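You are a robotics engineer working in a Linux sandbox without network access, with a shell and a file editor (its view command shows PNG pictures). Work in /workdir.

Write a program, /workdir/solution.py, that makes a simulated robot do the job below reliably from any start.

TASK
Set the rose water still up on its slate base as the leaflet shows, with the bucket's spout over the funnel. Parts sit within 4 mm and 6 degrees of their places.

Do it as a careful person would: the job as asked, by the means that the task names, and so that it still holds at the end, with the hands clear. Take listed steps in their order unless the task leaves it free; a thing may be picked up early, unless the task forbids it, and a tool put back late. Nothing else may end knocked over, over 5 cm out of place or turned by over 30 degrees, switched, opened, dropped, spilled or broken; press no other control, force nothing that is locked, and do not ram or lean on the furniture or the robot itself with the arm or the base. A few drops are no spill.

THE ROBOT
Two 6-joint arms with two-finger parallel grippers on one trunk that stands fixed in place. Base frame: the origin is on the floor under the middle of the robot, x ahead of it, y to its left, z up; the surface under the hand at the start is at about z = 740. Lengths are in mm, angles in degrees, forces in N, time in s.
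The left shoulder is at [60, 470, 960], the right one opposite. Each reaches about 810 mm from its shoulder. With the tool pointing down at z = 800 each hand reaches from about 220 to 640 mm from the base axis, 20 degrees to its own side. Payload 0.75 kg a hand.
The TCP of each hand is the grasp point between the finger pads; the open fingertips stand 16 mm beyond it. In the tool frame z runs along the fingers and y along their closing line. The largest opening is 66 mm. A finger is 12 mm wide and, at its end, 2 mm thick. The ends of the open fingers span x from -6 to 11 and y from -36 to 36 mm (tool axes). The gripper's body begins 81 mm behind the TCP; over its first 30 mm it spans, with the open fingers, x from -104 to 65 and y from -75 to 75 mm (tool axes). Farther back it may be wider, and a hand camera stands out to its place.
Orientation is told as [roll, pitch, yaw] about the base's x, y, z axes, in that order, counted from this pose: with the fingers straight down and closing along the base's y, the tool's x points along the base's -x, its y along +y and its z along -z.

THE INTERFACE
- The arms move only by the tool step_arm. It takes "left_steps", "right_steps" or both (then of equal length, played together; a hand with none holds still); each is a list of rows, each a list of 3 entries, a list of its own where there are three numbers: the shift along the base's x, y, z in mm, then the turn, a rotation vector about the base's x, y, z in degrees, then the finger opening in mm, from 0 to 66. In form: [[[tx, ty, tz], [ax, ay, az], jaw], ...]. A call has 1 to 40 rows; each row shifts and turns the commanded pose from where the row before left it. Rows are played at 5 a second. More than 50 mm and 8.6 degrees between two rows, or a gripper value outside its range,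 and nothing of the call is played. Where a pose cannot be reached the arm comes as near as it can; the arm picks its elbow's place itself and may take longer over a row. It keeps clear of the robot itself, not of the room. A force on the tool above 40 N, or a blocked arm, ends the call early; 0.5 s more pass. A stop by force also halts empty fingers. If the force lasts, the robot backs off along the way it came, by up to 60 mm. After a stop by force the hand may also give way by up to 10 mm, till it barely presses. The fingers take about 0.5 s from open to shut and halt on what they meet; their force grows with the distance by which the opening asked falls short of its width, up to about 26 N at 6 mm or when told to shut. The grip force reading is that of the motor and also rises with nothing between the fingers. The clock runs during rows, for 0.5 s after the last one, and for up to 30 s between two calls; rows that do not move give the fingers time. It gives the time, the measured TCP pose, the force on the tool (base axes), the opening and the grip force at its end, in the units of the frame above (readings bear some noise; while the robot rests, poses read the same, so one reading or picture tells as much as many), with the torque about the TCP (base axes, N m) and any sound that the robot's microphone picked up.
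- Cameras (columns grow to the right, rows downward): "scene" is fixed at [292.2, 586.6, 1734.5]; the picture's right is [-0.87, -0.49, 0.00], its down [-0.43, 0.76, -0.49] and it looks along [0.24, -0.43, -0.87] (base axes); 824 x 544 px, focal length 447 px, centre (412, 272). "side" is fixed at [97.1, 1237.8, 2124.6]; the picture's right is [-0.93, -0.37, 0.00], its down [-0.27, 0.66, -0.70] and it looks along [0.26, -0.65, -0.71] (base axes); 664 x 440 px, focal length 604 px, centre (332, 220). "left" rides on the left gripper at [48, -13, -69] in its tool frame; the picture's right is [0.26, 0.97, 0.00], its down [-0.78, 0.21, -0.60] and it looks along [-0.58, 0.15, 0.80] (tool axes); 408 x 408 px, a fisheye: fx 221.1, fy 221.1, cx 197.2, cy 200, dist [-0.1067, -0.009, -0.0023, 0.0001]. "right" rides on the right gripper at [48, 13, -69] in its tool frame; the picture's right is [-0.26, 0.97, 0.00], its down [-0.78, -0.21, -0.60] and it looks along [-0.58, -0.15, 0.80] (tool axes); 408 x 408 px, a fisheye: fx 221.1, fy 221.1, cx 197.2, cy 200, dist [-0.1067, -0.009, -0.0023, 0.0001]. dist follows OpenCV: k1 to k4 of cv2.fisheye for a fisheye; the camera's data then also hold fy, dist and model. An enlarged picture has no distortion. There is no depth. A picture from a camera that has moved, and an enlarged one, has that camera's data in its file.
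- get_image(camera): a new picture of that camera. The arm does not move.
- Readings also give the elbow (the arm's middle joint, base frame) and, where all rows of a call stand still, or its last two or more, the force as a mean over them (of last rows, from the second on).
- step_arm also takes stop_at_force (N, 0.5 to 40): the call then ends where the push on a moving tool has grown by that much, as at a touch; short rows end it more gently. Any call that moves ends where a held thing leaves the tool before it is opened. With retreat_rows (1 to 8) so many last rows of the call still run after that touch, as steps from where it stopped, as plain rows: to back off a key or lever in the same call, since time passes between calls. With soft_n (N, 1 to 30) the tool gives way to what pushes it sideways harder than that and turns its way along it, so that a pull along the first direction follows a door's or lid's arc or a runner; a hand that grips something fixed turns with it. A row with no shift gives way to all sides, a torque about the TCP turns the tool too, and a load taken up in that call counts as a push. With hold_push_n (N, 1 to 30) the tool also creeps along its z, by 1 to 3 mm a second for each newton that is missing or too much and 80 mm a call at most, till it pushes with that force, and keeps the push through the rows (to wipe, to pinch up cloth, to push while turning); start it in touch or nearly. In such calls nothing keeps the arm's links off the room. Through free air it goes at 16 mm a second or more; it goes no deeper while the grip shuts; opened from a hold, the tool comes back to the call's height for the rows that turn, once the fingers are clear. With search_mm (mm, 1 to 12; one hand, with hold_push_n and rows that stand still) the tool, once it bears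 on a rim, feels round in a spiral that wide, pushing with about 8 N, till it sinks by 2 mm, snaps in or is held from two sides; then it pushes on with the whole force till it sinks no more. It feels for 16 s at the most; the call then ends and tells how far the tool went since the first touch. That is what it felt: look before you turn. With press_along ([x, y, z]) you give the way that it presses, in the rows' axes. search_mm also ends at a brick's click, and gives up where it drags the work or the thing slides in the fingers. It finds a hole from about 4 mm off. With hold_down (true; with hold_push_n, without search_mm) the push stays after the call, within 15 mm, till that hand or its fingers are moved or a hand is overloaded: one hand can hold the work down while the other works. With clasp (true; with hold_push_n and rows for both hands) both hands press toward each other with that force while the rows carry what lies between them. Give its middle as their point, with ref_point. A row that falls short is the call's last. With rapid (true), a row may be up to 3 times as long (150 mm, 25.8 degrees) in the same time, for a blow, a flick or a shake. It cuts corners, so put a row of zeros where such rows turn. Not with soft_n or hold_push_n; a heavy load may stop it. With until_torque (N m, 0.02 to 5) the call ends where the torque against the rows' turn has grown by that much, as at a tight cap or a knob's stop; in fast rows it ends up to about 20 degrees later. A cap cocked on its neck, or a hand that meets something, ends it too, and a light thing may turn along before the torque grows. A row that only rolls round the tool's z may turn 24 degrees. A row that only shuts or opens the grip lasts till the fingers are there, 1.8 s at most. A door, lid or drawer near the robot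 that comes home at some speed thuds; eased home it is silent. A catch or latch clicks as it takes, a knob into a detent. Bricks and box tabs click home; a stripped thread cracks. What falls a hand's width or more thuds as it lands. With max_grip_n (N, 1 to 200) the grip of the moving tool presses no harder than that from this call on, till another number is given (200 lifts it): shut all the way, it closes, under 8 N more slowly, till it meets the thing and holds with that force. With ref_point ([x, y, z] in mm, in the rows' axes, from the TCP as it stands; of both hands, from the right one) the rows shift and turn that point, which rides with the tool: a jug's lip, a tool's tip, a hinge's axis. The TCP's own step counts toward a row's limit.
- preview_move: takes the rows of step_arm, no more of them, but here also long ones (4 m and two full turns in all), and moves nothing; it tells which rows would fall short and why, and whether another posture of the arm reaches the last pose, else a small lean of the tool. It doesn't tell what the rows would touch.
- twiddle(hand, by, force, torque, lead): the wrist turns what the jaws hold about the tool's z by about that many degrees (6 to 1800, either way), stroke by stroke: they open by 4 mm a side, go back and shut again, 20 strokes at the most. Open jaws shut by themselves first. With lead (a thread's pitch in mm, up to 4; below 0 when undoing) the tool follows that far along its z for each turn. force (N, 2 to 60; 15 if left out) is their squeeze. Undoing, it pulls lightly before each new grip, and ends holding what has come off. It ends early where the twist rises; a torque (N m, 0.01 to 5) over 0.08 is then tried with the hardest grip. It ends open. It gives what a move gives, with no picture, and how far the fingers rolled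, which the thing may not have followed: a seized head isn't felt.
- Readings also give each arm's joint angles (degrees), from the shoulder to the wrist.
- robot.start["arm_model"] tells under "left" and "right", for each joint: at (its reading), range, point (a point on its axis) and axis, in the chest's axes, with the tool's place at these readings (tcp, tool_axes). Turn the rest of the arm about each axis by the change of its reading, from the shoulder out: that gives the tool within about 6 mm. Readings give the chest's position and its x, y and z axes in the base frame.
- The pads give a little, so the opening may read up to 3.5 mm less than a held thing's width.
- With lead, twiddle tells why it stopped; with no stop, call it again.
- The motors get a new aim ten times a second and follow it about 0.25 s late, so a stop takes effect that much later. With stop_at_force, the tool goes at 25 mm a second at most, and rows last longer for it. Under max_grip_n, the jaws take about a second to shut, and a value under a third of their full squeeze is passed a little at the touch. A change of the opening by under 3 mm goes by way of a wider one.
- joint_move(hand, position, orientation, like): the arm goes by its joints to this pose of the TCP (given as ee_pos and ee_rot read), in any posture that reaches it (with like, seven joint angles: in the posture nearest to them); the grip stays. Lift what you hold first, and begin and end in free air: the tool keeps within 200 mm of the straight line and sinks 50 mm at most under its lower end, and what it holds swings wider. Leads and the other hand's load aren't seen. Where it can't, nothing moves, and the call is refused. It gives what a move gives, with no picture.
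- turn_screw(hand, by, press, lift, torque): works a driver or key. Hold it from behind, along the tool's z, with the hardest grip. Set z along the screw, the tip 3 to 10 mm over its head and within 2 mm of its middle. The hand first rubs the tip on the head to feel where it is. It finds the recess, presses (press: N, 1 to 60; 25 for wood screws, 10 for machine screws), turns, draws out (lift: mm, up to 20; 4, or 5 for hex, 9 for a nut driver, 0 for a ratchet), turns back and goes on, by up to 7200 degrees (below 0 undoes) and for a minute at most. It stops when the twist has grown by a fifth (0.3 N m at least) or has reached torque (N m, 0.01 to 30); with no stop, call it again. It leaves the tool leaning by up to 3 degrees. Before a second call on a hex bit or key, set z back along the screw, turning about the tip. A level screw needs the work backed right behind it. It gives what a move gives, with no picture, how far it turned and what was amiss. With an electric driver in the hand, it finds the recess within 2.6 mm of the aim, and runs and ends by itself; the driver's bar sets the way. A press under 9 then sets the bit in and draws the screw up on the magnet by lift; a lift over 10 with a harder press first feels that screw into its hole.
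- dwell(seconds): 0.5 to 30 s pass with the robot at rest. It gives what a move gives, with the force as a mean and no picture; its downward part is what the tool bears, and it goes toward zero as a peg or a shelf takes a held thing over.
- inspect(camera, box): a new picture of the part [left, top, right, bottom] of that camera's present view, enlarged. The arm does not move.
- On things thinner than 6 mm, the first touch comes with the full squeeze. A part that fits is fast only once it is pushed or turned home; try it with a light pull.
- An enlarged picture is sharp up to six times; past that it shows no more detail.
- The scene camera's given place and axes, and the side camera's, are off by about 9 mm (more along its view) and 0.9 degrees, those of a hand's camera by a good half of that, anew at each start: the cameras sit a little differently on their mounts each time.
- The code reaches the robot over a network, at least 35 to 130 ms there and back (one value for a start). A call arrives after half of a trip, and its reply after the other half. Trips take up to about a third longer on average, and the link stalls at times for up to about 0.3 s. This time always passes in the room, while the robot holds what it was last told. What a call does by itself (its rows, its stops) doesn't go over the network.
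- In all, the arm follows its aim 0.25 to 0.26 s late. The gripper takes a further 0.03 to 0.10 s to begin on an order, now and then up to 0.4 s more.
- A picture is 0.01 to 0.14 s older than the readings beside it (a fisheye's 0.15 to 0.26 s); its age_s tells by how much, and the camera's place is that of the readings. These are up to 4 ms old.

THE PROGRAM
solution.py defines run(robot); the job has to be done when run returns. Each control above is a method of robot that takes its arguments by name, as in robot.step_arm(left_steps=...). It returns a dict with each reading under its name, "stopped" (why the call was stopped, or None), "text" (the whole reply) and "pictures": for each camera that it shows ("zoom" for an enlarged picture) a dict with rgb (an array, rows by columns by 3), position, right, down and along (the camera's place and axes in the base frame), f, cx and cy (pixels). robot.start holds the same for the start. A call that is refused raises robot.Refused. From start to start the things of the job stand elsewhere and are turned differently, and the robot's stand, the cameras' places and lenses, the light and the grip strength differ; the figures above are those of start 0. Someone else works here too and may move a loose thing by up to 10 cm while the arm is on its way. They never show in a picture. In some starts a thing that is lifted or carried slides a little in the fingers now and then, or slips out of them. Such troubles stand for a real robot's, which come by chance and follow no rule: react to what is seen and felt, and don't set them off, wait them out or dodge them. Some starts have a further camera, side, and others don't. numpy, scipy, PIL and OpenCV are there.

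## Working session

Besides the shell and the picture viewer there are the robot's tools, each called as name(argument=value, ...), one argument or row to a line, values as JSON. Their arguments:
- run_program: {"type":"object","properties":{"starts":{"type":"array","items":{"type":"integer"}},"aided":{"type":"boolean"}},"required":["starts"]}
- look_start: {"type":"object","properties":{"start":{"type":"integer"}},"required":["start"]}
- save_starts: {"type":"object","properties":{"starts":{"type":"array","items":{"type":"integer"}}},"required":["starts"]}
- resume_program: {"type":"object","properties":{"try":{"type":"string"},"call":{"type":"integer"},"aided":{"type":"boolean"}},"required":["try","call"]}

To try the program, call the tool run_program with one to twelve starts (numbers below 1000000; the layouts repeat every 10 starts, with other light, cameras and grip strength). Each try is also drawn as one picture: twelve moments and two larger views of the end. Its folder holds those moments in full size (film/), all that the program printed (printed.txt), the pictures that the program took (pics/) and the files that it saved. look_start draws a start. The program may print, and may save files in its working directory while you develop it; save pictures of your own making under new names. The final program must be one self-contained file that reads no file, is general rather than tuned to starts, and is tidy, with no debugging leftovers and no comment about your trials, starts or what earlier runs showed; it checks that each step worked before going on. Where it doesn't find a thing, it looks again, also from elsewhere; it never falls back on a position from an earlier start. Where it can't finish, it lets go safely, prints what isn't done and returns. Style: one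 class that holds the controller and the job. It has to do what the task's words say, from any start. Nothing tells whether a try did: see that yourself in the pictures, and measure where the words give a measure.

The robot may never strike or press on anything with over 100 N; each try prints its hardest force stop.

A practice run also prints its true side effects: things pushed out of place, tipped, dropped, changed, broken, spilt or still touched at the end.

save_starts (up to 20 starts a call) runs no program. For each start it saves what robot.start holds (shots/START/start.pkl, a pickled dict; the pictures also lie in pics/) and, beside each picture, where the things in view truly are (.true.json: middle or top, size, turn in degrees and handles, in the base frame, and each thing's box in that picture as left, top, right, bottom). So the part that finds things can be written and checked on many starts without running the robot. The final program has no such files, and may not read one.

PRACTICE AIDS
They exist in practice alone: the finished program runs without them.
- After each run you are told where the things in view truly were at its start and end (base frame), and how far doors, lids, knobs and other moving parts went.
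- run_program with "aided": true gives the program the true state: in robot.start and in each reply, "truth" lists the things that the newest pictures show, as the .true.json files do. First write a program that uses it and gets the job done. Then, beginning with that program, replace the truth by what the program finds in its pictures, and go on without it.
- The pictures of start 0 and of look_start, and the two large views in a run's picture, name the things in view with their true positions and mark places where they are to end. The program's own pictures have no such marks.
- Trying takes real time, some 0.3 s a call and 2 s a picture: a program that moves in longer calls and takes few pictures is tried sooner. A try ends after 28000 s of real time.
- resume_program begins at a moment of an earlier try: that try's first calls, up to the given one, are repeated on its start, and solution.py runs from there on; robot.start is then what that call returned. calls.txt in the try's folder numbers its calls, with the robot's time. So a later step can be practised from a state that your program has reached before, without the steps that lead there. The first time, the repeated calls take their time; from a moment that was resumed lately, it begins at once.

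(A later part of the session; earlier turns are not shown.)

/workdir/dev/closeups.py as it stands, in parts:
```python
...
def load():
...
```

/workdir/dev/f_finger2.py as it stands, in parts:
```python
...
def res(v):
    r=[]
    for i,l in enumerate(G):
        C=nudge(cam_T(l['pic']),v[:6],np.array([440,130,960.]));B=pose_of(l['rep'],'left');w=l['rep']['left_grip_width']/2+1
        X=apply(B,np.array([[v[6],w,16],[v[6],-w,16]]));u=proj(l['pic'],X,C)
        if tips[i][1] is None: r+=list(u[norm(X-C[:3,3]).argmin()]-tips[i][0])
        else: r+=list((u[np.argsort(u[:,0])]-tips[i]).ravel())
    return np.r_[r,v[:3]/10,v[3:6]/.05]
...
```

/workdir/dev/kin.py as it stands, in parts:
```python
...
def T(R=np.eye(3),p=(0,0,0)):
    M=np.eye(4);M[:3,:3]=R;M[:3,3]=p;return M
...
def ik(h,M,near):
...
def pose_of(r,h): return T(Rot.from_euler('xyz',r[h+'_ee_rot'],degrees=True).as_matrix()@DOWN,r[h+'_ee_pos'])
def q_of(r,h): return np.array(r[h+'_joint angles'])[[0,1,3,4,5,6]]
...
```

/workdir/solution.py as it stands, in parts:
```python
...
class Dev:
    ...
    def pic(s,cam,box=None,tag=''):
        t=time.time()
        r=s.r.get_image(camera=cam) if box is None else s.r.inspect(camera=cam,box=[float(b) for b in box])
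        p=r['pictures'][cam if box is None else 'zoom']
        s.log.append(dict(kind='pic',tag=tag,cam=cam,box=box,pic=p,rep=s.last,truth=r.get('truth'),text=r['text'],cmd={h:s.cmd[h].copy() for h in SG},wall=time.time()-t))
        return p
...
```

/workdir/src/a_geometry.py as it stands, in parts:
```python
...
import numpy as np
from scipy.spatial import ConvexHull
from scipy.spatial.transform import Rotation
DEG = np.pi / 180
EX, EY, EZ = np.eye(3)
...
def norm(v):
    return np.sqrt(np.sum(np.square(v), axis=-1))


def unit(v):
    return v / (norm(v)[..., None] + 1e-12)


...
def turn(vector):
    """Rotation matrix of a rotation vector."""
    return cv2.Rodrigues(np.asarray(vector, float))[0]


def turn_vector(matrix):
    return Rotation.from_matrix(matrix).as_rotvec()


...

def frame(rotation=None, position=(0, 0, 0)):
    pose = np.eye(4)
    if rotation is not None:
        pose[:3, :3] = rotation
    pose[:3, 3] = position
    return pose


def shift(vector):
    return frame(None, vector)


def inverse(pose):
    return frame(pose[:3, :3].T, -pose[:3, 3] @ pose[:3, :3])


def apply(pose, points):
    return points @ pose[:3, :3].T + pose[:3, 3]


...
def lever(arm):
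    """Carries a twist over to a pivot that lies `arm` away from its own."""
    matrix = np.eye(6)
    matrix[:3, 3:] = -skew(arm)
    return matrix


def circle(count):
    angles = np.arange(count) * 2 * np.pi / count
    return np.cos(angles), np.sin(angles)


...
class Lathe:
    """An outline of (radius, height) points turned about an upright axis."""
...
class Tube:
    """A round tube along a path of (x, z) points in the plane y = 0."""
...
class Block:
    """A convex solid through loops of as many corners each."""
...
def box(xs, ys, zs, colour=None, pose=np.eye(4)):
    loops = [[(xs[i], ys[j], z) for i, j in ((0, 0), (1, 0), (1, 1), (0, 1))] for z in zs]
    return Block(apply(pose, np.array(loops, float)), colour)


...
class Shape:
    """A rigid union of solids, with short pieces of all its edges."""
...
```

```bash
cd /workdir/src; cat > b_things.py <<'E'


# ---------------------------------------------------------------------- things
# Lengths are in mm. A thing's own frame has its origin under the middle of its foot, z up.

TABLE, BOARD = 740.0, 9.0
COPPER, BRASS, STEEL, IRON = (.56, .28, .16), (.49, .39, .12), (.32, .33, .35), (.32, .33, .35)
WALNUT, BEECH, SLATE, PINK = (.47, .31, .22), (.42, .34, .24), (.31, .32, .37), (.46, .21, .33)


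def ring(inner, outer, low, high, x, y=0, colour=None):
    return Lathe([(inner, low), (outer, low), (outer, high), (inner, high)], colour, (x, y, 0))


def upright(height, width):
    """A place to pinch on the thing's own axis: its frame (z along the round piece) and width."""
    return shift((0, 0, height)), width


class Kind:
    """What is known of a thing before it is seen.

    `on` and `seat` tell where it belongs, `depth` how far it sinks in there. A thing looks the
    same after 1/`fold` of a turn about its axis (0: after any turn), and the turn matters to the
    hand and the job only if it is `keyed`. Its first `core` solids, if any, are round.
    """

    def __init__(self, name, solids, grips=(), on=None, seat=(0, 0, 0), depth=0, fold=0, core=0,
                 keyed=False, step=1.5):
        self.name, self.grips, self.on, self.seat, self.depth = name, grips, on, shift(seat), depth
        self.fold, self.keyed, self.shape = fold, keyed, Shape(solids, step)
        self.core = Shape(solids[:core]) if core else self.shape
        self.round = bool(core) or not fold
        self.skin = thin_out(self.shape.point, 9)


def list_kinds():
    """The furniture of the job, then the parts in the leaflet's order."""
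    def board(name, holders):
        return Kind(name, [box((-125, 125), (-145, 145), (0, BOARD), BEECH)]
                    + [ring(a, b, BOARD, top, x, y) for a, b, top, x, y in holders], fold=1, step=3)

    posts = [box((24.5, 28.6), (-5, 5), (11, 45), IRON, frame(turn(EZ * k * 60 * DEG))) for k in range(6)]
    bend = np.linspace(0, np.pi / 2, 8)
    leg = [(60, 15)] + list(zip(41.6 + 18.4 * np.cos(bend), 21 + 18.4 * np.sin(bend)))
    tip = [(0, 0), (3, 0), (4.2, 1.8), (4.2, 15), (0, 15)]
    along_x = turn(EY * 90 * DEG)
    return [
        Kind("slate", [box((-150, 150), (-65, 65), (0, 17.7), SLATE), ring(29.65, 33.15, 18, 28, -92),
                       ring(19.7, 23.2, 18, 23, -92), ring(22.5, 26, 18, 34, 28, colour=BRASS),
                       ring(22.75, 26.25, 18, 28, 100)], fold=1),
        board("boiler board", [(6, 10.5, 17, 18, -109)]),
        board("cooler board", [(19, 23, 17, -75, 85), (6, 10.5, 17, -104, -89), (6, 10.5, 17, 16, -89),
                               (6, 10.5, 25, 90, -88)]),
        Kind("leaflet", [Block([[(x, -75, 0), (x, 75, 0), (x, 75, 1), (x, 30, 260)] for x in (-190, 190)], STEEL)],
             fold=1, step=4),
        Kind("burner", [Lathe([(0, 0), (17.6, 0), (19, 2), (19, 20), (15, 24), (7.2, 24), (6.2, 22.3), (6.2, 10),
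                               (0, 10)], STEEL)],
             [upright(14, 38)], "slate", (-92, 0, 18), 5),
        Kind("wick holder", [Lathe([(0, 0), (3.9, 0), (5.4, 2.5), (5.4, 11.2), (8, 11.2), (8, 21.5), (7.4, 22.3),
                                    (3.3, 22.3), (3.3, 25.3), (2.6, 27), (0, 27)], BRASS)],
             [upright(17.5, 16)], "burner", (0, 0, 12.8), 11.2, step=.8),
        Kind("stand", [Lathe([(24.5, 0), (27.5, 0), (29, 2), (29, 12), (24.5, 12)], IRON),
                       Lathe([(23.1, 44), (29, 44), (29, 56), (24.5, 56), (23.1, 54)], IRON)] + posts,
             [upright(50, 58)], "slate", (-92, 0, 18), 10, fold=6, core=2),
        Kind("pot", [Lathe([(0, 0), (21.2, 0), (22.5, 2), (22.5, 11.7), (32, 11.7), (40.8, 19.3), (44, 32.5),
                            (41.1, 46.8), (33.2, 56.8), (26, 62), (26, 78), (24.7, 78), (23.4, 75.4), (23.4, 62.3),
                            (20, 62.3), (20, 60), (0, 30)], COPPER)],
             [upright(71, 52)], "stand", (0, 0, 44.3), 11.7),
        Kind("sieve", [Lathe([(0, 0), (21.9, 0), (22.8, 1.5), (22.8, 3), (3, 3), (3, 16), (6, 16), (6, 25.7),
                              (4.7, 27), (0, 27)], COPPER)],
             [upright(21, 12)], "pot", (0, 0, 62.3), 15.7),
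        Kind("column", [Lathe([(21.1, 0), (21.3, 0), (22.5, 2), (22.5, 11.8), (26, 11.8), (26.3, 14), (26.3, 69),
                               (26, 72), (24.7, 72), (23.4, 70), (23.4, 27.5), (21.1, 27.5)], COPPER)],
             [upright(61, 52), upright(42, 52)], "pot", (0, 0, 66.2), 11.8),
        Kind("basket", [Lathe([(0, 0), (20.6, 0), (22.5, 2.6), (22.5, 28.2), (0, 28.2)]),
                        Lathe([(0, 28), (3, 28), (3, 47), (6, 47), (6, 56.8), (5.1, 58), (0, 58)], STEEL)],
             [upright(52, 12), upright(18, 45)], "column", (0, 0, 27.5), 44.5),
        Kind("dome", [Lathe([(20, 0), (21.3, 0), (22.5, 1.8), (22.5, 11.9), (26, 11.9), (28.7, 19.2), (29, 27.3),
                             (25.2, 36.7), (18.4, 42.8), (9.5, 50), (9.5, 62), (7.5, 62), (5.6, 59.6), (5.6, 45),
                             (20, 30)], COPPER)],
             [upright(56.5, 19), upright(24, 58)], "column", (0, 0, 60.1), 11.9),
        Kind("bottle", [Lathe([(0, 0), (18.7, 0), (22, 2.4), (22, 60.2), (19.2, 70.2), (8.8, 78.5), (8.8, 92),
                               (6.1, 92), (6.1, 70), (0, 70)]), ring(21, 22.25, 16, 56, 0, colour=PINK)],
             [upright(85.5, 17.6), upright(50, 44)], "slate", (100, 0, 18), 10),
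        Kind("funnel", [Lathe([(0, 0), (4, 0), (5.4, 3.3), (5.4, 16.3), (22, 34), (22, 43), (20.4, 43), (20.4, 34.5),
                               (2.7, 17.2), (0, 17.2)], STEEL)],
             [upright(38.5, 44)], "bottle", (0, 0, 75), 17),
        Kind("pillar", [Lathe([(0, 0), (20.6, 0), (21.8, 1.8), (21.8, 22.6), (15.9, 33.9), (15.9, 112.4), (26, 124.2),
                               (26, 136), (19.7, 136), (18.3, 134.4), (18.3, 127), (0, 127)], WALNUT)],
             [upright(130, 52), upright(100, 31.8), upright(72, 31.8)], "slate", (28, 0, 18), 16),
        Kind("bucket", [Lathe([(0, 0), (16, 0), (17.5, 2), (17.5, 10.2), (29, 10.2), (29, 78), (29.6, 78.8),
                               (29.6, 82), (29, 83), (27.1, 83), (27.1, 12), (0, 12)], COPPER),
                        Tube([(34, 20.8), (61.8, 18.8), (68.9, 15.7), (71.5, 9.3)], 3.2),
                        Tube([(28, 21.2), (34, 20.8)], 4.3)],
             [upright(70, 58), upright(48, 58)], "pillar", (0, 0, 125.8), 10.2, fold=1, core=1, keyed=True),
        Kind("coil", [Lathe([(0, 0), (23.6, 0), (25.5, 2.4), (25.5, 3.9), (24.8, 4), (24.8, 57), (21.2, 61),
                             (18.3, 56), (18.3, 5), (0, 5)], COPPER),
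                      Lathe([(0, 66.4), (4, 66.4), (9.5, 75.8), (9.5, 93), (7.4, 93), (5.4, 90.2), (5.4, 82),
                             (0, 82)], BRASS)],
             [upright(86, 19), upright(38, 49.6)], "bucket", (0, 0, 12), 71),
        Kind("pipe", [Tube([(-x, z) for x, z in leg] + leg[::-1], 5.5, COPPER),
                      Lathe(tip, None, (-60, 0, 0)), Lathe(tip, None, (60, 0, 0))],
             [(frame(along_x, (0, 0, 39.4)), 11), (shift((-60, 0, 21)), 11), (shift((60, 0, 21)), 11)],
             "dome", (60, 0, 49), 13, fold=2, keyed=True),
    ]
E
python - <<'E'
s=open('a_geometry.py').read()
s=s.replace('''def circle(count):''','''def about(axes, angles):
    """Rotation matrices for turns about the moving axes named, one for each row of angles."""
    return Rotation.from_euler(axes, angles).as_matrix()


def frames(rotations, positions=0):
    poses = np.tile(np.eye(4), (len(rotations), 1, 1))
    poses[:, :3, :3], poses[:, :3, 3] = rotations, positions
    return poses


def twist_between(start, end, pivot):
    """The twist about the pivot that takes one pose to the other."""
    motion = end @ inverse(start)
    return np.r_[apply(motion, pivot) - pivot, turn_vector(motion[:3, :3])]


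def both(rotation):
    """Turns the axes of a twist."""
    return np.kron(np.eye(2), rotation)


def spread(length, degrees):
    """Covariance of a twist with these standard deviations, given for all axes or for each."""
    return np.diag(np.square(np.r_[length * np.ones(3), degrees * np.full(3, DEG)]))


def thin_out(points, cell):
    return points[np.unique(np.round(points / cell), axis=0, return_index=True)[1]]


def circle(count):''')
open('a_geometry.py','w').write(s)
E
cat > c_estimate.py <<'E'


# ------------------------------------------------------------------ estimation
# Cameras, arms and things are frames in one tree. One Kalman filter holds the errors of them all.

class Filter:
    def __init__(self):
        self.members, self.covariance = [], np.zeros((0, 0))

    def enrol(self, member, covariance):
        """Takes in a member with `absorb`; gives its slice of the state."""
        first = len(self.covariance)
        self.covariance = block_diag(self.covariance, covariance)
        self.members.append(member)
        return slice(first, len(self.covariance))

    def surprise(self, jacobian, miss, noise):
        return miss @ np.linalg.solve(jacobian @ self.covariance @ jacobian.T + noise, miss)

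    def update(self, jacobian, miss, noise):
        shared = self.covariance @ jacobian.T
        gain = shared @ np.linalg.inv(jacobian @ shared + noise)
        shrunk = self.covariance - gain @ shared.T
        self.covariance, errors = (shrunk + shrunk.T) / 2, gain @ miss
        for member in self.members:
            member.absorb(errors[member.slot])

    def redefine(self, slot, rows, noise):
        """From now on the errors in the slot are `rows` times the present state, plus noise."""
        self.covariance[slot] = rows @ self.covariance
        self.covariance[:, slot] = self.covariance @ rows.T
        self.covariance[slot, slot] += noise


class Node:
    """A frame with an uncertain pose in its parent; its error is a twist in its own axes."""

    def __init__(self, belief, parent, local, covariance):
        self.belief, self.parent, self.local = belief, parent, local
        self.slot = belief.enrol(self, covariance)

    @property
    def pose(self):
        return self.parent.pose @ self.local if self.parent else self.local

    def absorb(self, error):
        self.local = self.local @ frame(turn(error[3:]), error[:3])

    def inherited(self, pivot):
        return self.parent.jacobian(pivot) if self.parent else np.zeros((6, len(self.belief.covariance)))

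    def own(self, pivot):
        pose = self.pose
        return lever(pivot - pose[:3, 3]) @ both(pose[:3, :3])

    def jacobian(self, pivot):
        """How the filter's errors move this frame, as a twist in base axes about the pivot."""
        rows = self.inherited(pivot)
        rows[:, self.slot] = self.own(pivot)
        return rows


class Thing(Node):
    def __init__(self, belief, kind):
        super().__init__(belief, None, np.eye(4), np.eye(6))
        self.kind, self.name, self.shape = kind, kind.name, kind.shape
        self.known = self.seated = False

    @property
    def centre(self):
        return apply(self.pose, self.shape.centre)

    def put(self, pose, covariance, beside=None, parent=None):
        """Believes the thing at the pose, with the errors of the node `beside` and more of its own."""
        self.parent, self.known = parent, True
        self.local = inverse(parent.pose) @ pose if parent else pose
        centre = self.centre
        rows, back = self.inherited(centre), np.linalg.inv(self.own(centre))
        rows = (self.errors_of(beside, centre) if beside else 0) - rows
        self.belief.redefine(self.slot, back @ rows, back @ covariance @ back.T)

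    def errors_of(self, node, pivot):
        return node.jacobian(pivot)

    def hand_to(self, parent, covariance):
        """Leaves the thing where it is and lets it ride with another parent, or with none."""
        pose, centre = self.pose, self.centre
        rows, back = self.jacobian(centre), np.linalg.inv(self.own(centre))
        self.parent, self.local = parent, inverse(parent.pose) @ pose if parent else pose
        self.belief.redefine(self.slot, back @ (rows - self.inherited(centre)), back @ covariance @ back.T)

    def loosen(self, covariance):
        self.hand_to(self.parent, covariance)


# ------------------------------------------------------------------------ arms
# Joints: waist, shoulder, elbow, forearm roll, wrist pitch, wrist roll, in radians.

DOWN = np.diag([-1.0, 1, -1])
UPPER_ARM, FOREARM, HAND = np.array([60.0, 0, 300]), 300.0, 199.7
LOWEST = np.array([-120, -60, 22, -165, 12, -168]) * DEG
HIGHEST = np.array([120, 66, 165, 165, 120, 168]) * DEG
MIDDLE = np.array([0, 10, 90, 0, 60, 0]) * DEG
PLAY = np.array([.15, .68, .45, .1, .2, .25]) * DEG
OPEN = 66.0


def links(joints):
    """Elbows, wrists and tool poses for rows of joint angles, in the shoulder's frame."""
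    upper = about("ZY", joints[:, :2])
    fore = about("ZY", np.c_[joints[:, 0], joints[:, 1] + joints[:, 2]])
    hand = fore @ about("ZYZ", joints[:, 3:])
    elbow = upper @ UPPER_ARM
    wrist = elbow + FOREARM * fore[:, :, 2]
    return elbow, wrist, frames(hand, wrist + HAND * hand[:, :, 2])


def joints_for(tools):
    """Joint angles with elbow and wrist bent forward; out of reach, the elbow reads below its range."""
    wrist = tools[:, :3, 3] - HAND * tools[:, :3, 2]
    waist, out, upper = np.arctan2(wrist[:, 1], wrist[:, 0]), norm(wrist[:, :2]), norm(UPPER_ARM)
    bend = np.arccos(np.clip((norm(wrist) ** 2 - upper ** 2 - FOREARM ** 2) / (2 * upper * FOREARM), -1, 1))
    lean = np.arctan2(out, wrist[:, 2]) - np.arctan2(FOREARM * np.sin(bend), upper + FOREARM * np.cos(bend))
    crook = np.arctan2(UPPER_ARM[0], UPPER_ARM[2])
    w = about("ZY", np.c_[waist, lean + bend]).transpose(0, 2, 1) @ tools[:, :3, :3]
    return np.c_[waist, lean - crook, bend + crook, np.arctan2(w[:, 1, 2], w[:, 0, 2]),
                 np.arccos(np.clip(w[:, 2, 2], -1, 1)), np.arctan2(w[:, 2, 1], -w[:, 2, 0])]


def in_range(joints, margin=0.0):
    return np.all((joints > LOWEST + margin) & (joints < HIGHEST - margin), axis=-1)


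def finger_shape(opening):
    gap = opening / 2 - .17
    cuts = ((16, -1.54, 8.3, 0, 1.5), (-30, -18.96, 17.29, 4.82, 22.05), (-62, -32, 30, 6, 24))
    loops = np.array([[(a, gap + c, z), (b, gap + c, z), (b, gap + d, z), (a, gap + d, z)] for z, a, b, c, d in cuts])
    return Shape([Block(loops[k:k + 2] * [1, side, 1]) for k in (0, 1) for side in (1, -1)])


def hand_balls(opening, side):
    """Balls (x, y, z, radius) in the tool's frame that cover the fingers, and those that cover the rest."""
    cuts = ((14.8, -2, 8.6, 1.2, 1.2), (10, -4, 9.6, 2.4, 1.9), (4, -6, 10.8, 4.2, 2.9), (-4, -9, 12.2, 6.4, 4.3),
            (-14, -13, 14.2, 9.2, 6), (-26, -17.5, 16.6, 12.6, 8.2), (-41, -23, 22, 14.5, 9.5),
            (-57, -29, 30, 16, 11), (-70, -22, 22, 17, 12))
    fingers = [(x, sign * (opening / 2 + y), z, r) for z, low, high, y, r in cuts
               for x in np.linspace(low + r, high - r, 3) for sign in (1, -1)]
    rail = [(x, y, -90, 20) for x in (-9, 9) for y in range(-60, 61, 20)]
    housing = [(-80, y, -121, 32) for y in (-16, 16)] + [(-45, 0, -128, 22)]
    lens = [(55, -15 * side, -84, 17), (32, -10 * side, -88, 12)]
    return np.array(fingers), np.array(rail + housing + lens + [(0, 0, -122, 38), (0, 0, -152, 42), (0, 0, -190, 48)])


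class Arm(Node):
    """One arm: what its motors read and were told, and where that truly puts its hand."""

    def __init__(self, belief, name, reply):
        self.name, self.side = name, 1 if name == "left" else -1
        self.shoulder = shift((60, 470 * self.side, 960))
        self.faults = np.zeros((3, 6))
        sizes = np.r_[1.2, 1.2, 1.2, 2.2, 2.2, 2.2, np.full(6, .4), 0, .7, .7, 0, .7, 0] * DEG
        super().__init__(belief, Node(belief, None, self.shoulder, spread(6, .5)), np.eye(4), np.diag(sizes ** 2))
        self.tool = Node(belief, self, np.eye(4), self.wander)
        picture = reply["pictures"][name]
        self.camera = Node(belief, self.tool, inverse(self.read_pose(reply)) @ camera_pose(picture), spread(4.5, .4))
        self.joints = self.aim = joints_for((inverse(self.shoulder) @ self.read_pose(reply))[None])[0]
        self.heading, self.sag_bias = np.ones(6), np.zeros(6)
        self.jaw = self.opening = OPEN
        self.held = None

    wander = spread(.6, .13)

    def read_pose(self, reply):
        rotation = Rotation.from_euler("xyz", reply[self.name + "_ee_rot"], degrees=True).as_matrix()
        return frame(rotation @ DOWN, reply[self.name + "_ee_pos"])

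    def read(self, reply):
        """Takes new readings. The small errors that no term explains change as the hand moves."""
        before, now = links(self.joints[None])[2][0], inverse(self.shoulder) @ self.read_pose(reply)
        self.joints, self.opening = joints_for(now[None])[0], reply[self.name + "_grip_width"]
        gone = twist_between(before, now, before[:3, 3])
        kept = np.exp(-norm(gone[:3]) / 300 - norm(gone[3:]) / (40 * DEG) - .015)
        slot, local = self.tool.slot, self.tool.local
        self.tool.local = frame(turn(kept * turn_vector(local[:3, :3])), kept * local[:3, 3])
        self.belief.redefine(slot, kept * np.eye(len(self.belief.covariance))[slot], (1 - kept ** 2) * self.wander)

    @staticmethod
    def terms(joints):
        """What each joint's error is made of: a constant, its angle, and the lever of the load on it."""
        elbow, wrist, tools = links(joints)
        out = np.c_[np.cos(joints[:, 0]), np.sin(joints[:, 0]), np.zeros(len(joints))]
        levers = np.zeros_like(joints)
        for joint, point in ((1, 0), (2, elbow), (4, wrist)):
            levers[:, joint] = np.sum((tools[:, :3, 3] - point) * out, 1) / 600
        return np.stack([np.ones_like(joints), joints - MIDDLE, levers], 1)

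    def true_joints(self, joints):
        return joints + np.sum(self.terms(joints) * self.faults, 1)

    def true_links(self, joints):
        base, (elbow, wrist, tools) = self.parent.pose, links(self.true_joints(joints))
        return apply(base, elbow), apply(base, wrist), base @ tools @ self.tool.local

    def solve(self, tools):
        """The readings at which the hand truly has these poses."""
        joints = goal = joints_for(inverse(self.parent.pose) @ tools @ inverse(self.tool.local))
        for _ in range(2):
            joints = goal - np.sum(self.terms(joints) * self.faults, 1)
        return joints

    def sag(self, joints):
        """How far the aim must lie beyond a posture to hold the arm's weight there."""
        levers = self.terms(joints[None])[0, 2]
        return np.array([0, -.35 - 1.0 * levers[1], -.65, 0, -.1 - .5 * levers[4], 0]) * DEG + self.sag_bias

    @property
    def pose(self):
        return self.parent.pose @ links(self.true_joints(self.joints[None]))[2][0]

    def absorb(self, error):
        self.faults = self.faults + error.reshape(3, 6)

    def turns(self, pivot):
        """The twist about the pivot that each joint gives the hand."""
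        base, joints = self.parent.pose, self.true_joints(self.joints[None])
        elbow, wrist, tool = (link[0] for link in links(joints))
        across, along = turn(EZ * joints[0, 0]) @ EY, unit(wrist - elbow)
        axes = np.array([EZ, across, across, along, turn(along * joints[0, 3]) @ across, tool[:3, 2]]) @ base[:3, :3].T
        points = apply(base, np.array([0 * EZ, 0 * EZ, elbow, wrist, wrist, wrist]))
        return np.c_[np.cross(axes, pivot - points), axes].T

    def own(self, pivot):
        return (self.turns(pivot)[:, None] * self.terms(self.joints[None])[0]).reshape(6, -1)


def camera_pose(picture):
    return frame(np.array([picture["right"], picture["down"], picture["along"]]).T, picture["position"])
E
sed -i 's/^from scipy.spatial import ConvexHull/from scipy.linalg import block_diag\nfrom scipy.spatial import ConvexHull/' a_geometry.py
cat > ../dev/build.sh <<'E'
#!/bin/bash
# usage: build.sh [extra files]  -> dev/lib.py (all src) and solution.py (src + extras)
cd /workdir; cat src/*.py > dev/lib.py; cat dev/lib.py "$@" > solution.py
E
chmod +x ../dev/build.sh
cat > ../dev/exp5.py <<'E'

import pickle,os
def run(robot):
    st=int(os.getcwd().split('start')[-1]);rng=np.random.default_rng(st);belief=Filter()
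    a=Arm(belief,'left' if st%2 else 'right',robot.start);s=a.side;log=[]
    def tool(p,az,tilt,roll):return frame(about('ZY',[az*DEG,-tilt*DEG])@DOWN@turn(EZ*roll*DEG),p)
    M=tool([350,s*400,1050],0,10,0);a.aim=a.solve(M[None])[0]
    a.read(robot.joint_move(hand=a.name,position=M[:3,3].tolist(),orientation=Rotation.from_matrix(M[:3,:3]@DOWN).as_euler('xyz',degrees=True).tolist(),like=np.insert(a.aim/DEG*[-s,1,1,-s,1,-s],2,0).tolist()))
    def play(aims,tag,goal):
        P=links(np.array([a.aim]+list(aims)))[2];rows=[]
        for A,B in zip(P,P[1:]):
            t=twist_between(A,B,A[:3,3]);rows.append([t[:3].tolist(),(t[3:]/DEG).tolist(),66])
        for i in range(0,len(rows),40):r=robot.step_arm(**{a.name+'_steps':rows[i:i+40]})
        old=a.joints;a.read(r);a.aim=aims[-1];log.append(dict(tag=tag,old=old,q=a.joints,aim=a.aim,goal=goal,heading=a.heading.copy(),err=twist_between(goal,a.pose,goal[:3,3])))
    def ramp(q0,q1,n):return [q0+(q1-q0)*k/n for k in range(1,n+1)]
    def reach(M,tag,n=2,hold=2):
        d=a.solve(M[None])[0]-a.joints;back=(d*a.heading<0);big=np.abs(d)*norm(a.turns(M[:3,3])[:3].T)+np.abs(d)*40>.5
        a.heading=np.where(back&big,-a.heading,a.heading);aim=a.aim+np.where(back,big*(d+2*PLAY*a.heading),d)
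        play(ramp(a.aim,aim,n)+[aim]*hold,tag,M)
    for i in range(12):
        while True:
            p=np.array([rng.uniform(400,700),s*rng.uniform(-120,250),rng.uniform(960,1020)])
            M=tool(p,np.degrees(np.arctan2(p[1]-s*470,p[0]-60))+rng.uniform(-25,25),rng.uniform(0,60),rng.uniform(-30,30))
            up=lambda h:shift((0,0,h))@M
            if in_range(a.solve(np.array([up(50),up(-50)]))).all():break
        q=a.solve(up(40)[None])[0];a.heading=np.sign(q-a.joints);aim=q+a.sag(q)+PLAY*a.heading
        play(ramp(a.aim,aim,int(np.abs(aim-a.aim).max()/(2.5*DEG))+2)+[aim],'big',up(40))
        if i%2:
            for h in(25,15,8,4,4,4,-4,-12,-25,-45):reach(up(h),f'A{h}',1 if st%4<2 else 3,1 if st%4<2 else 3)
        else:
            for h in(22,6):reach(up(h),f'B{h}')
            for k in range(4):
                aim=a.aim+a.solve(up(6)[None])[0]-a.joints;off=aim-a.heading*(2*PLAY+.6*DEG)
                play([off]*3+ramp(off,aim,2)+[aim]*2,f'I{k}',up(6))
            for h in(-4,-12,-45):reach(up(h),f'B{h}')
    pickle.dump(log,open('log.pkl','wb'))
E
../dev/build.sh dev/exp5.py; cd ../dev; python - <<'E'
from lib import *
import pickle,time
st=pickle.load(open('../shots/0/start.pkl','rb'));b=Filter();a=Arm(b,'left',st);print(a.joints/DEG,st['left_joint angles']);print(a.pose-a.read_pose(st))
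J=a.camera.jacobian(np.array([400,0,800.]));P0=a.camera.pose;e=np.random.default_rng(0).normal(size=J.shape[1])*1e-5
for m in b.members:m.absorb(e[m.slot])
print(twist_between(P0,a.camera.pose,np.array([400,0,800.])),J@e)
t=time.time();K=list_kinds();print(time.time()-t,[(k.name,len(k.shape.point),len(k.skin)) for k in K])
E
```

```text
[-4.08764394e+01  1.01615515e+01  9.34601184e+01  1.85073521e-02
  7.75823327e+01 -4.07743257e+01] [40.8, 10.3, 0.0, 93.4, 0.0, 77.6, 40.7]
[[-4.44089210e-16 -1.24900090e-16  6.24500451e-17 -5.68434189e-14]
 [-2.14455190e-16  6.66133815e-16  3.98986399e-17  0.00000000e+00]
 [-1.73472348e-17 -1.90819582e-17 -5.55111512e-16 -1.13686838e-13]
 [ 0.00000000e+00  0.00000000e+00  0.00000000e+00  0.00000000e+00]]
[ 1.84503362e-02 -3.04764052e-02 -4.60494622e-02  3.28720977e-06
  4.50275816e-06  2.96150650e-05] [ 1.50486457e-02  7.26775540e-03 -3.93104192e-03  3.28743758e-06
  4.50314395e-06  2.96150133e-05]
0.2804841995239258 [('slate', 6836, 451), ('boiler board', 1336, 258), ('cooler board', 3496, 359), ('leaflet', 732, 289), ('burner', 2400, 74), ('wick holder', 1368, 24), ('stand', 4272, 164), ('pot', 8220, 406), ('sieve', 1920, 32), ('column', 7500, 220), ('basket', 2316, 76), ('dome', 7500, 203), ('bottle', 9360, 166), ('funnel', 4200, 75), ('pillar', 7440, 300), ('bucket', 8902, 258), ('coil', 6852, 248), ('pipe', 3766, 114)]
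```

```bash
cd /workdir/src; export OMP_NUM_THREADS=1 OPENBLAS_NUM_THREADS=1; python - <<'E'
s=open('c_estimate.py').read()
s=s.replace('''    return frame(np.array([picture["right"], picture["down"], picture["along"]]).T, picture["position"])''','''    axes = np.array([picture["right"], picture["down"], picture["along"]], float).T
    return frame(Rotation.from_matrix(axes).as_matrix(), picture["position"])''')
s=s.replace("rows = (self.errors_of(beside, centre) if beside else 0) - rows","rows = (beside.jacobian(centre) if beside else 0) - rows").replace('''    def errors_of(self, node, pivot):
        return node.jacobian(pivot)

''','')
open('c_estimate.py','w').write(s)
E
../dev/build.sh dev/exp5.py; cd ../dev; python - <<'E'
from lib import *
import pickle,time
st=pickle.load(open('../shots/0/start.pkl','rb'));b=Filter();a=Arm(b,'left',st)
J=a.camera.jacobian(np.array([400,0,800.]));P0=a.camera.pose;e=np.random.default_rng(0).normal(size=J.shape[1])*1e-5
for m in b.members:m.absorb(e[m.slot])
print(twist_between(P0,a.camera.pose,np.array([400,0,800.]))-J@e)
E
```

```text
[-1.89402720e-08  2.45341025e-07  7.64531107e-08 -2.32003270e-10
 -1.64157996e-11  8.77452100e-11]
```

run_program(
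  starts=[21,22],
)

```text
start 21: the program ran to its end; ended at 199 s after 127 calls; force stops 0; side effects: none; picture: runs/009_start21/film.png
truly, at the start (base frame, mm): slate still base middle [654.0, -107.0, 757.0], turned -6.0 degrees; spirit burner middle [505.0, 17.0, 752.0], turned 65.0 degrees; brass wick holder middle [355.0, 283.0, 762.0], turned 48.0 degrees; black pot stand middle [362.0, 435.0, 768.0], turned 126.0 degrees; copper pot middle [388.0, 3.0, 779.0], turned -19.0 degrees; sieve plate middle [453.0, 230.0, 762.0], turned -90.0 degrees; copper column middle [498.0, 460.0, 766.0], turned -1.0 degrees; rose petal basket middle [622.0, 62.0, 769.0], turned -111.0 degrees; onion dome middle [690.0, 349.0, 764.0], turned 112.0 degrees; rose water bottle middle [410.0, -359.0, 795.0], turned 128.0 degrees; drip funnel middle [703.0, -313.0, 761.0], turned 69.0 degrees; wooden pillar middle [772.0, -396.0, 808.0], turned -139.0 degrees; cooling bucket middle [523.0, -327.0, 790.0], turned -21.0 degrees; cooling coil middle [317.0, -374.0, 786.0], turned 104.0 degrees; arched steam pipe middle [417.0, -491.0, 768.0], turned 129.0 degrees; boiler parts board middle [490.0, 245.0, 748.0], turned -90.0 degrees
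truly, at the end (base frame, mm): slate still base middle [654.0, -107.0, 757.0], turned -6.0 degrees; spirit burner middle [505.0, 17.0, 752.0], turned 65.0 degrees; brass wick holder middle [355.0, 283.0, 762.0], turned 48.0 degrees; black pot stand middle [362.0, 435.0, 768.0], turned 126.0 degrees; copper pot middle [388.0, 3.0, 779.0], turned -19.0 degrees; sieve plate middle [453.0, 230.0, 762.0], turned -90.0 degrees; copper column middle [498.0, 460.0, 766.0], turned -1.0 degrees; rose petal basket middle [622.0, 62.0, 769.0], turned -111.0 degrees; onion dome middle [690.0, 349.0, 764.0], turned 112.0 degrees; rose water bottle middle [410.0, -359.0, 795.0], turned 128.0 degrees; drip funnel middle [703.0, -313.0, 761.0], turned 69.0 degrees; wooden pillar middle [772.0, -396.0, 808.0], turned -139.0 degrees; cooling bucket middle [523.0, -327.0, 790.0], turned -21.0 degrees; cooling coil middle [317.0, -374.0, 786.0], turned 104.0 degrees; arched steam pipe middle [417.0, -491.0, 768.0], turned 129.0 degrees; boiler parts board middle [490.0, 245.0, 748.0], turned -90.0 degrees

start 22: the program ran to its end; ended at 269 s after 127 calls; force stops 0; side effects: none; picture: runs/009_start22/film.png
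truly, at the start (base frame, mm): slate still base middle [537.0, -17.0, 757.0], turned 85.0 degrees; spirit burner middle [355.0, -149.0, 752.0], turned 59.0 degrees; brass wick holder middle [607.0, 277.0, 753.0], turned -34.0 degrees; black pot stand middle [284.0, 412.0, 773.0], turned 30.0 degrees; copper pot middle [425.0, 230.0, 788.0], turned -90.0 degrees; sieve plate middle [306.0, 120.0, 753.0], turned -49.0 degrees; copper column middle [581.0, 459.0, 776.0], turned 148.0 degrees; rose petal basket middle [379.0, 436.0, 774.0], turned -164.0 degrees; onion dome middle [639.0, 208.0, 769.0], turned -76.0 degrees; rose water bottle middle [433.0, -340.0, 795.0], turned 12.0 degrees; drip funnel middle [304.0, -291.0, 770.0], turned -115.0 degrees; wooden pillar middle [579.0, -393.0, 817.0], turned 150.0 degrees; cooling bucket middle [313.0, -529.0, 764.0], turned -172.0 degrees; cooling coil middle [567.0, -511.0, 786.0], turned 112.0 degrees; arched steam pipe middle [367.0, -2.0, 764.0], turned -144.0 degrees; boiler parts board middle [440.0, 295.0, 748.0], turned -90.0 degrees
truly, at the end (base frame, mm): slate still base middle [537.0, -17.0, 757.0], turned 85.0 degrees; spirit burner middle [355.0, -149.0, 752.0], turned 59.0 degrees; brass wick holder middle [607.0, 277.0, 753.0], turned -34.0 degrees; black pot stand middle [284.0, 412.0, 773.0], turned 30.0 degrees; copper pot middle [425.0, 230.0, 788.0], turned -90.0 degrees; sieve plate middle [306.0, 120.0, 753.0], turned -49.0 degrees; copper column middle [581.0, 459.0, 776.0], turned 148.0 degrees; rose petal basket middle [379.0, 436.0, 774.0], turned -164.0 degrees; onion dome middle [639.0, 208.0, 769.0], turned -76.0 degrees; rose water bottle middle [433.0, -340.0, 795.0], turned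 12.0 degrees; drip funnel middle [304.0, -291.0, 770.0], turned -115.0 degrees; wooden pillar middle [579.0, -393.0, 817.0], turned 150.0 degrees; cooling bucket middle [313.0, -529.0, 764.0], turned -172.0 degrees; cooling coil middle [567.0, -511.0, 786.0], turned 112.0 degrees; arched steam pipe middle [367.0, -2.0, 764.0], turned -144.0 degrees; cooler parts board middle [444.0, -323.0, 752.0], turned -90.0 degrees
```

```bash
cd /workdir/dev; export OMP_NUM_THREADS=1 OPENBLAS_NUM_THREADS=1; cat > lag3.py <<'E'
from lib import *
import pickle,collections,sys
np.set_printoptions(precision=2,suppress=True,linewidth=170)
for run in sys.argv[1:]:
    L=pickle.load(open(f'../runs/{run}/log.pkl','rb'));G=collections.defaultdict(list);k=0
    for i,l in enumerate(L):
        k=k+1 if i and L[i-1]['tag']==l['tag'] else 0
        G[l['tag']+('.%d'%k if k else '')].append(l['err'])
    print(run,' '.join('%s %.1f/%.1f/z%.1f'%(t,np.median(norm(np.array(e)[:,:2])),norm(np.array(e)[:,:2]).max(),np.abs(np.array(e)[:,2]).mean()) for t,e in G.items()))
    # lag statistics by size of the joint's motion
    for j in range(6):
        d=np.array([(l['q']-l['old'])[j] for l in L])/DEG;e=np.array([(l['aim']-l['q'])[j] for l in L])/DEG
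        grp=np.cumsum([l['tag']=='big' for l in L]);print(j,'big',np.array([e[(d>3)].mean(),e[(d>3)].std(),e[d<-3].mean(),e[d<-3].std()]),'mid',np.array([e[(d>.3)&(d<3)].mean(),e[(d>.3)&(d<3)].std(),e[(d<-.3)&(d>-3)].mean(),e[(d<-.3)&(d>-3)].std()]))
E
python lag3.py 009_start21 009_start22 2>/dev/null; python - <<'E'
from lib import *
import pickle
np.set_printoptions(precision=2,suppress=True,linewidth=170)
L=pickle.load(open('../runs/009_start22/log.pkl','rb'))
for p,l in list(zip(L,L[1:]))[19:41]:print('%-5s'%l['tag'],(l['aim']-p['aim'])/DEG,(l['q']-l['old'])/DEG,l['err'][:3])
E
```

```text
009_start21 big 2.1/5.9/z2.0 B22 1.3/3.7/z1.3 B6 1.2/3.9/z1.4 I0 1.5/2.3/z2.1 I1 1.7/3.4/z1.7 I2 1.5/2.5/z1.4 I3 1.8/3.6/z0.9 B-4 1.1/2.2/z1.8 B-12 1.4/2.3/z1.5 B-45 1.1/2.6/z2.2 A25 1.0/2.6/z2.6 A15 1.8/2.8/z1.8 A8 1.8/3.1/z2.1 A4 0.8/2.1/z1.9 A4.1 0.9/2.3/z1.5 A4.2 1.5/2.4/z0.8 A-4 1.9/3.8/z2.2 A-12 1.1/2.7/z0.7 A-25 1.8/2.9/z1.7 A-45 0.7/1.9/z1.5
0 big [-0.02  0.11 -0.34  0.19] mid [ 0.17  0.15 -0.3   0.22]
1 big [-0.56  0.23 -1.82  0.37] mid [-0.69  0.51 -1.55  0.68]
2 big [-0.27  0.32 -1.31  0.47] mid [-0.25  0.45 -0.47  0.68]
3 big [ 0.23  0.14 -0.21  0.03] mid [0.07 0.27 0.1  0.32]
4 big [ 0.22  0.37 -0.15  0.21] mid [-0.23  0.33 -0.19  0.31]
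5 big [ 0.24  0.19 -0.26  0.25] mid [-0.11  0.41 -0.12  0.34]
009_start22 big 1.9/3.1/z2.1 B22 1.2/1.8/z1.5 B6 1.1/3.0/z0.9 I0 1.0/2.1/z1.7 I1 1.1/2.4/z1.2 I2 0.7/1.4/z1.0 I3 0.9/2.5/z0.8 B-4 1.5/3.3/z1.9 B-12 1.5/3.5/z1.5 B-45 1.6/3.1/z1.5 A25 2.0/2.4/z1.9 A15 1.3/2.2/z1.1 A8 1.2/1.8/z0.9 A4 1.0/1.9/z1.5 A4.1 0.9/1.7/z1.1 A4.2 1.0/1.6/z1.4 A-4 1.0/1.9/z1.6 A-12 1.0/2.1/z1.1 A-25 1.2/2.1/z0.9 A-45 1.3/1.6/z1.7
0 big [ 0.36  0.06 -0.36  0.12] mid [-0.1   0.34 -0.3   0.06]
1 big [-0.63  0.06 -1.93  0.29] mid [-0.67  0.33 -1.9   0.55]
2 big [ 0.09  0.36 -0.88  0.27] mid [ 0.06  0.31 -0.01  0.25]
3 big [0.41 0.85 0.03 0.28] mid [ 0.09  0.55 -0.03  0.36]
4 big [-0.13  0.19 -0.25  0.25] mid [-0.38  0.31 -0.31  0.31]
5 big [ 0.32  0.25 -0.28  0.78] mid [ 0.23  0.48 -0.1   0.57]
A-45  [-0.38  0.8   2.25  0.   -3.08  0.  ] [ 0.01  0.84  1.77 -0.07 -2.8  -0.03] [0.78 0.89 2.22]
big   [  9.18  12.36 -32.2    2.95 -25.66 -15.45] [  8.77  12.54 -31.29   2.7  -25.48 -15.  ] [ 1.73 -1.86  3.4 ]
B22   [ 0.2  -2.14  6.25  0.12 -4.15 -0.4 ] [ 0.24 -0.5   5.5   0.1  -4.16 -0.62] [-0.17  0.34 -4.5 ]
B6    [ 0.   -0.64  3.58  0.11 -3.36  0.  ] [ 0.01 -0.15  2.53  0.04 -2.58 -0.08] [0.43 0.94 0.2 ]
I0    [-0.05 -0.5   1.06  0.07 -0.77  0.17] [ 0.04 -1.03  2.27  0.25 -1.48  0.27] [-2.07  0.14 -1.2 ]
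I1    [-0.08  0.53 -1.21 -0.18  0.7  -0.11] [-0.14  0.67 -1.6  -0.45  0.97 -0.02] [ 1.13 -0.86  0.7 ]
I2    [ 0.06 -0.13  0.39  0.27 -0.27 -0.09] [ 0.08 -0.25  0.75  0.1  -0.81  0.02] [0.43 0.04 0.  ]
I3    [-0.02  0.12 -0.36  0.17  0.54 -0.11] [-0.21  0.23 -0.7   0.7   1.17 -0.51] [ 0.13 -1.16 -0.2 ]
B-4   [ 0.19 -0.17  2.36 -0.67 -2.59  0.  ] [ 0.4  -0.02  1.68 -1.04 -2.41  0.33] [0.23 1.74 3.1 ]
B-12  [-0.51 -0.12  2.16  0.82 -1.68 -0.07] [-0.08 -0.23  2.95  1.51 -2.39 -0.55] [-2.47  2.44 -2.9 ]
B-45  [-0.12  2.19  4.22 -0.85 -5.02  0.  ] [ 0.02  0.44  4.47 -1.27 -5.24  0.15] [-0.57  0.24  3.3 ]
big   [ -1.44  -7.98   6.33  17.4   -1.28 -11.9 ] [ -1.47  -6.49   6.06  16.83  -0.74 -11.56] [-0.54  0.72  0.32]
A25   [-0.15  1.86  2.11  1.8  -2.45 -1.72] [-0.14  0.51  1.63  1.54 -2.29 -1.31] [0.96 0.52 3.12]
A15   [-0.01  0.4   1.69  1.21 -1.67 -1.51] [-0.08  0.31  2.11  2.06 -2.32 -2.5 ] [ 0.26  0.02 -0.08]
A8    [ 0.37  0.42  0.36  0.   -0.38  0.  ] [-0.02  0.51  0.32 -0.01 -0.12 -0.02] [ 0.06 -0.68 -1.28]
A4    [ 0.09  0.11  0.47  0.3  -0.84 -0.29] [ 0.02  0.19  0.2   0.04 -0.31 -0.  ] [ 0.16 -0.68 -0.28]
A4    [ 0.07 -1.44  0.27  0.26 -0.53 -0.28] [ 0.    0.    0.36 -0.1  -0.8  -0.02] [ 1.26 -1.18 -1.28]
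A4    [ 0.07 -0.08 -0.99  0.36  0.66 -0.26] [ 0.05 -0.06 -0.13  0.21  0.61 -0.01] [-0.44 -0.48 -0.88]
A-4   [ 0.02  1.76  1.75  1.04 -1.88 -1.26] [ 0.06 -0.01  1.31  1.08 -2.22 -1.31] [ 0.26 -0.28  3.12]
A-12  [ 0.    0.87  0.3   0.91 -0.37 -1.02] [ 0.07  0.89  0.16  0.68 -0.37 -0.7 ] [-0.34  1.02  0.62]
A-25  [-0.41  0.79  1.24  1.93 -1.75 -2.2 ] [-0.05  0.83  1.19  2.86 -1.64 -3.11] [-1.24  1.72  0.22]
A-45  [-0.06  1.37  1.48  2.09 -2.64 -2.38] [-0.05  1.39  1.35  2.81 -2.35 -3.03] [-0.84  1.12  0.52]
```

```bash
cd /workdir/dev; export OMP_NUM_THREADS=1 OPENBLAS_NUM_THREADS=1; python - <<'E'
import pickle,numpy as np,kin,cv2
L=pickle.load(open('../runs/005_start20/log.pkl','rb'));h='left'
A=[l for l in L if l['kind']=='move' and l['hand']==h and l['tag'] in('tri',)]
q=np.array([kin.ik(h,kin.pose_of(l['rep'],h),np.zeros(6)) for l in A]);c=np.array([kin.ik(h,l['cmd'][h],np.zeros(6)) for l in A]);r=np.array([kin.q_of(l['rep'],h) for l in A])
im=np.full((6*130,1100,3),255,np.uint8)
for j in range(6):
    for seg in(slice(0,53),slice(53,106)):
        m=c[seg,j].mean();off=(q[seg,j]-c[seg,j]).mean()
        for v,col in((c[seg,j]+off,(0,0,0)),(q[seg,j],(0,0,255)),(r[seg,j]-(r[seg,j]-q[seg,j]).mean(),(255,0,0))):
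            P=np.c_[np.arange(106)[seg]*10+10,j*130+65-(v-m-off)*40].astype(np.int32)
            cv2.polylines(im,[P],False,col,1,cv2.LINE_AA)
cv2.imwrite('../view/a.png',im)
E
```

```text
(no output)
```

View /workdir/view/a.png

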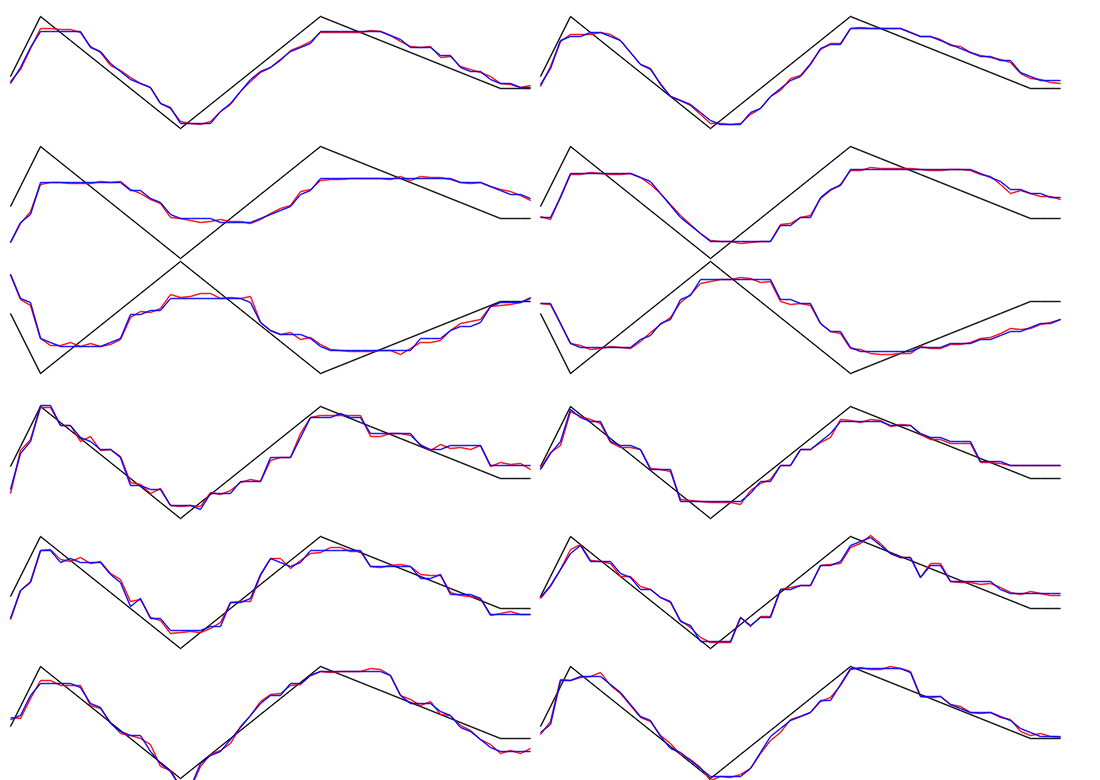

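```bash
cd /workdir/dev; export OMP_NUM_THREADS=1 OPENBLAS_NUM_THREADS=1; python - <<'E'
from lib import *
import pickle
np.set_printoptions(precision=2,suppress=True,linewidth=170)
for run in('009_start21','009_start22'):
    L=pickle.load(open(f'../runs/{run}/log.pkl','rb'));R=[];T=[];S=[]
    for p,l in zip(L,L[1:]):
        if l['tag'] in('I1','I2','I3'):
            r=(l['aim']-l['q'])-(p['aim']-p['q']);M=links(np.array([l['q']]))[2][0]
            J=np.array([twist_between(M,links(np.array([l['q']+e*1e-5]))[2][0],M[:3,3])*1e5 for e in np.eye(6)]).T
            R.append(r/DEG);T.append(J@r/[1,1,1,DEG,DEG,DEG]);S.append(norm(J*r)/[1,1,1,DEG,DEG,DEG])
    print(run,'joint',np.std(R,0)/1.41,'tool',np.std(T,0)/1.41,'if independent',np.sqrt(np.mean(np.square(S),0))/1.41)
    print(np.corrcoef(np.array(R).T))
E
```

```text
009_start21 joint [0.09 0.25 0.45 0.09 0.28 0.22] tool [1.14 0.81 1.27 0.15 0.14 0.12] if independent [1.34 1.46 4.28 0.46 0.4  0.2 ]
[[ 1.    0.58 -0.48 -0.22  0.28  0.76]
 [ 0.58  1.   -0.89 -0.34  0.67  0.41]
 [-0.48 -0.89  1.    0.47 -0.85 -0.37]
 [-0.22 -0.34  0.47  1.   -0.34 -0.51]
 [ 0.28  0.67 -0.85 -0.34  1.    0.09]
 [ 0.76  0.41 -0.37 -0.51  0.09  1.  ]]
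009_start22 joint [0.1  0.1  0.25 0.39 0.21 0.32] tool [0.67 0.51 0.92 0.14 0.17 0.09] if independent [1.12 1.03 2.2  0.37 0.42 0.28]
[[ 1.   -0.24  0.11 -0.66 -0.51  0.69]
 [-0.24  1.   -0.79  0.15  0.56 -0.18]
 [ 0.11 -0.79  1.    0.05 -0.7  -0.07]
 [-0.66  0.15  0.05  1.    0.35 -0.94]
 [-0.51  0.56 -0.7   0.35  1.   -0.31]
 [ 0.69 -0.18 -0.07 -0.94 -0.31  1.  ]]
```

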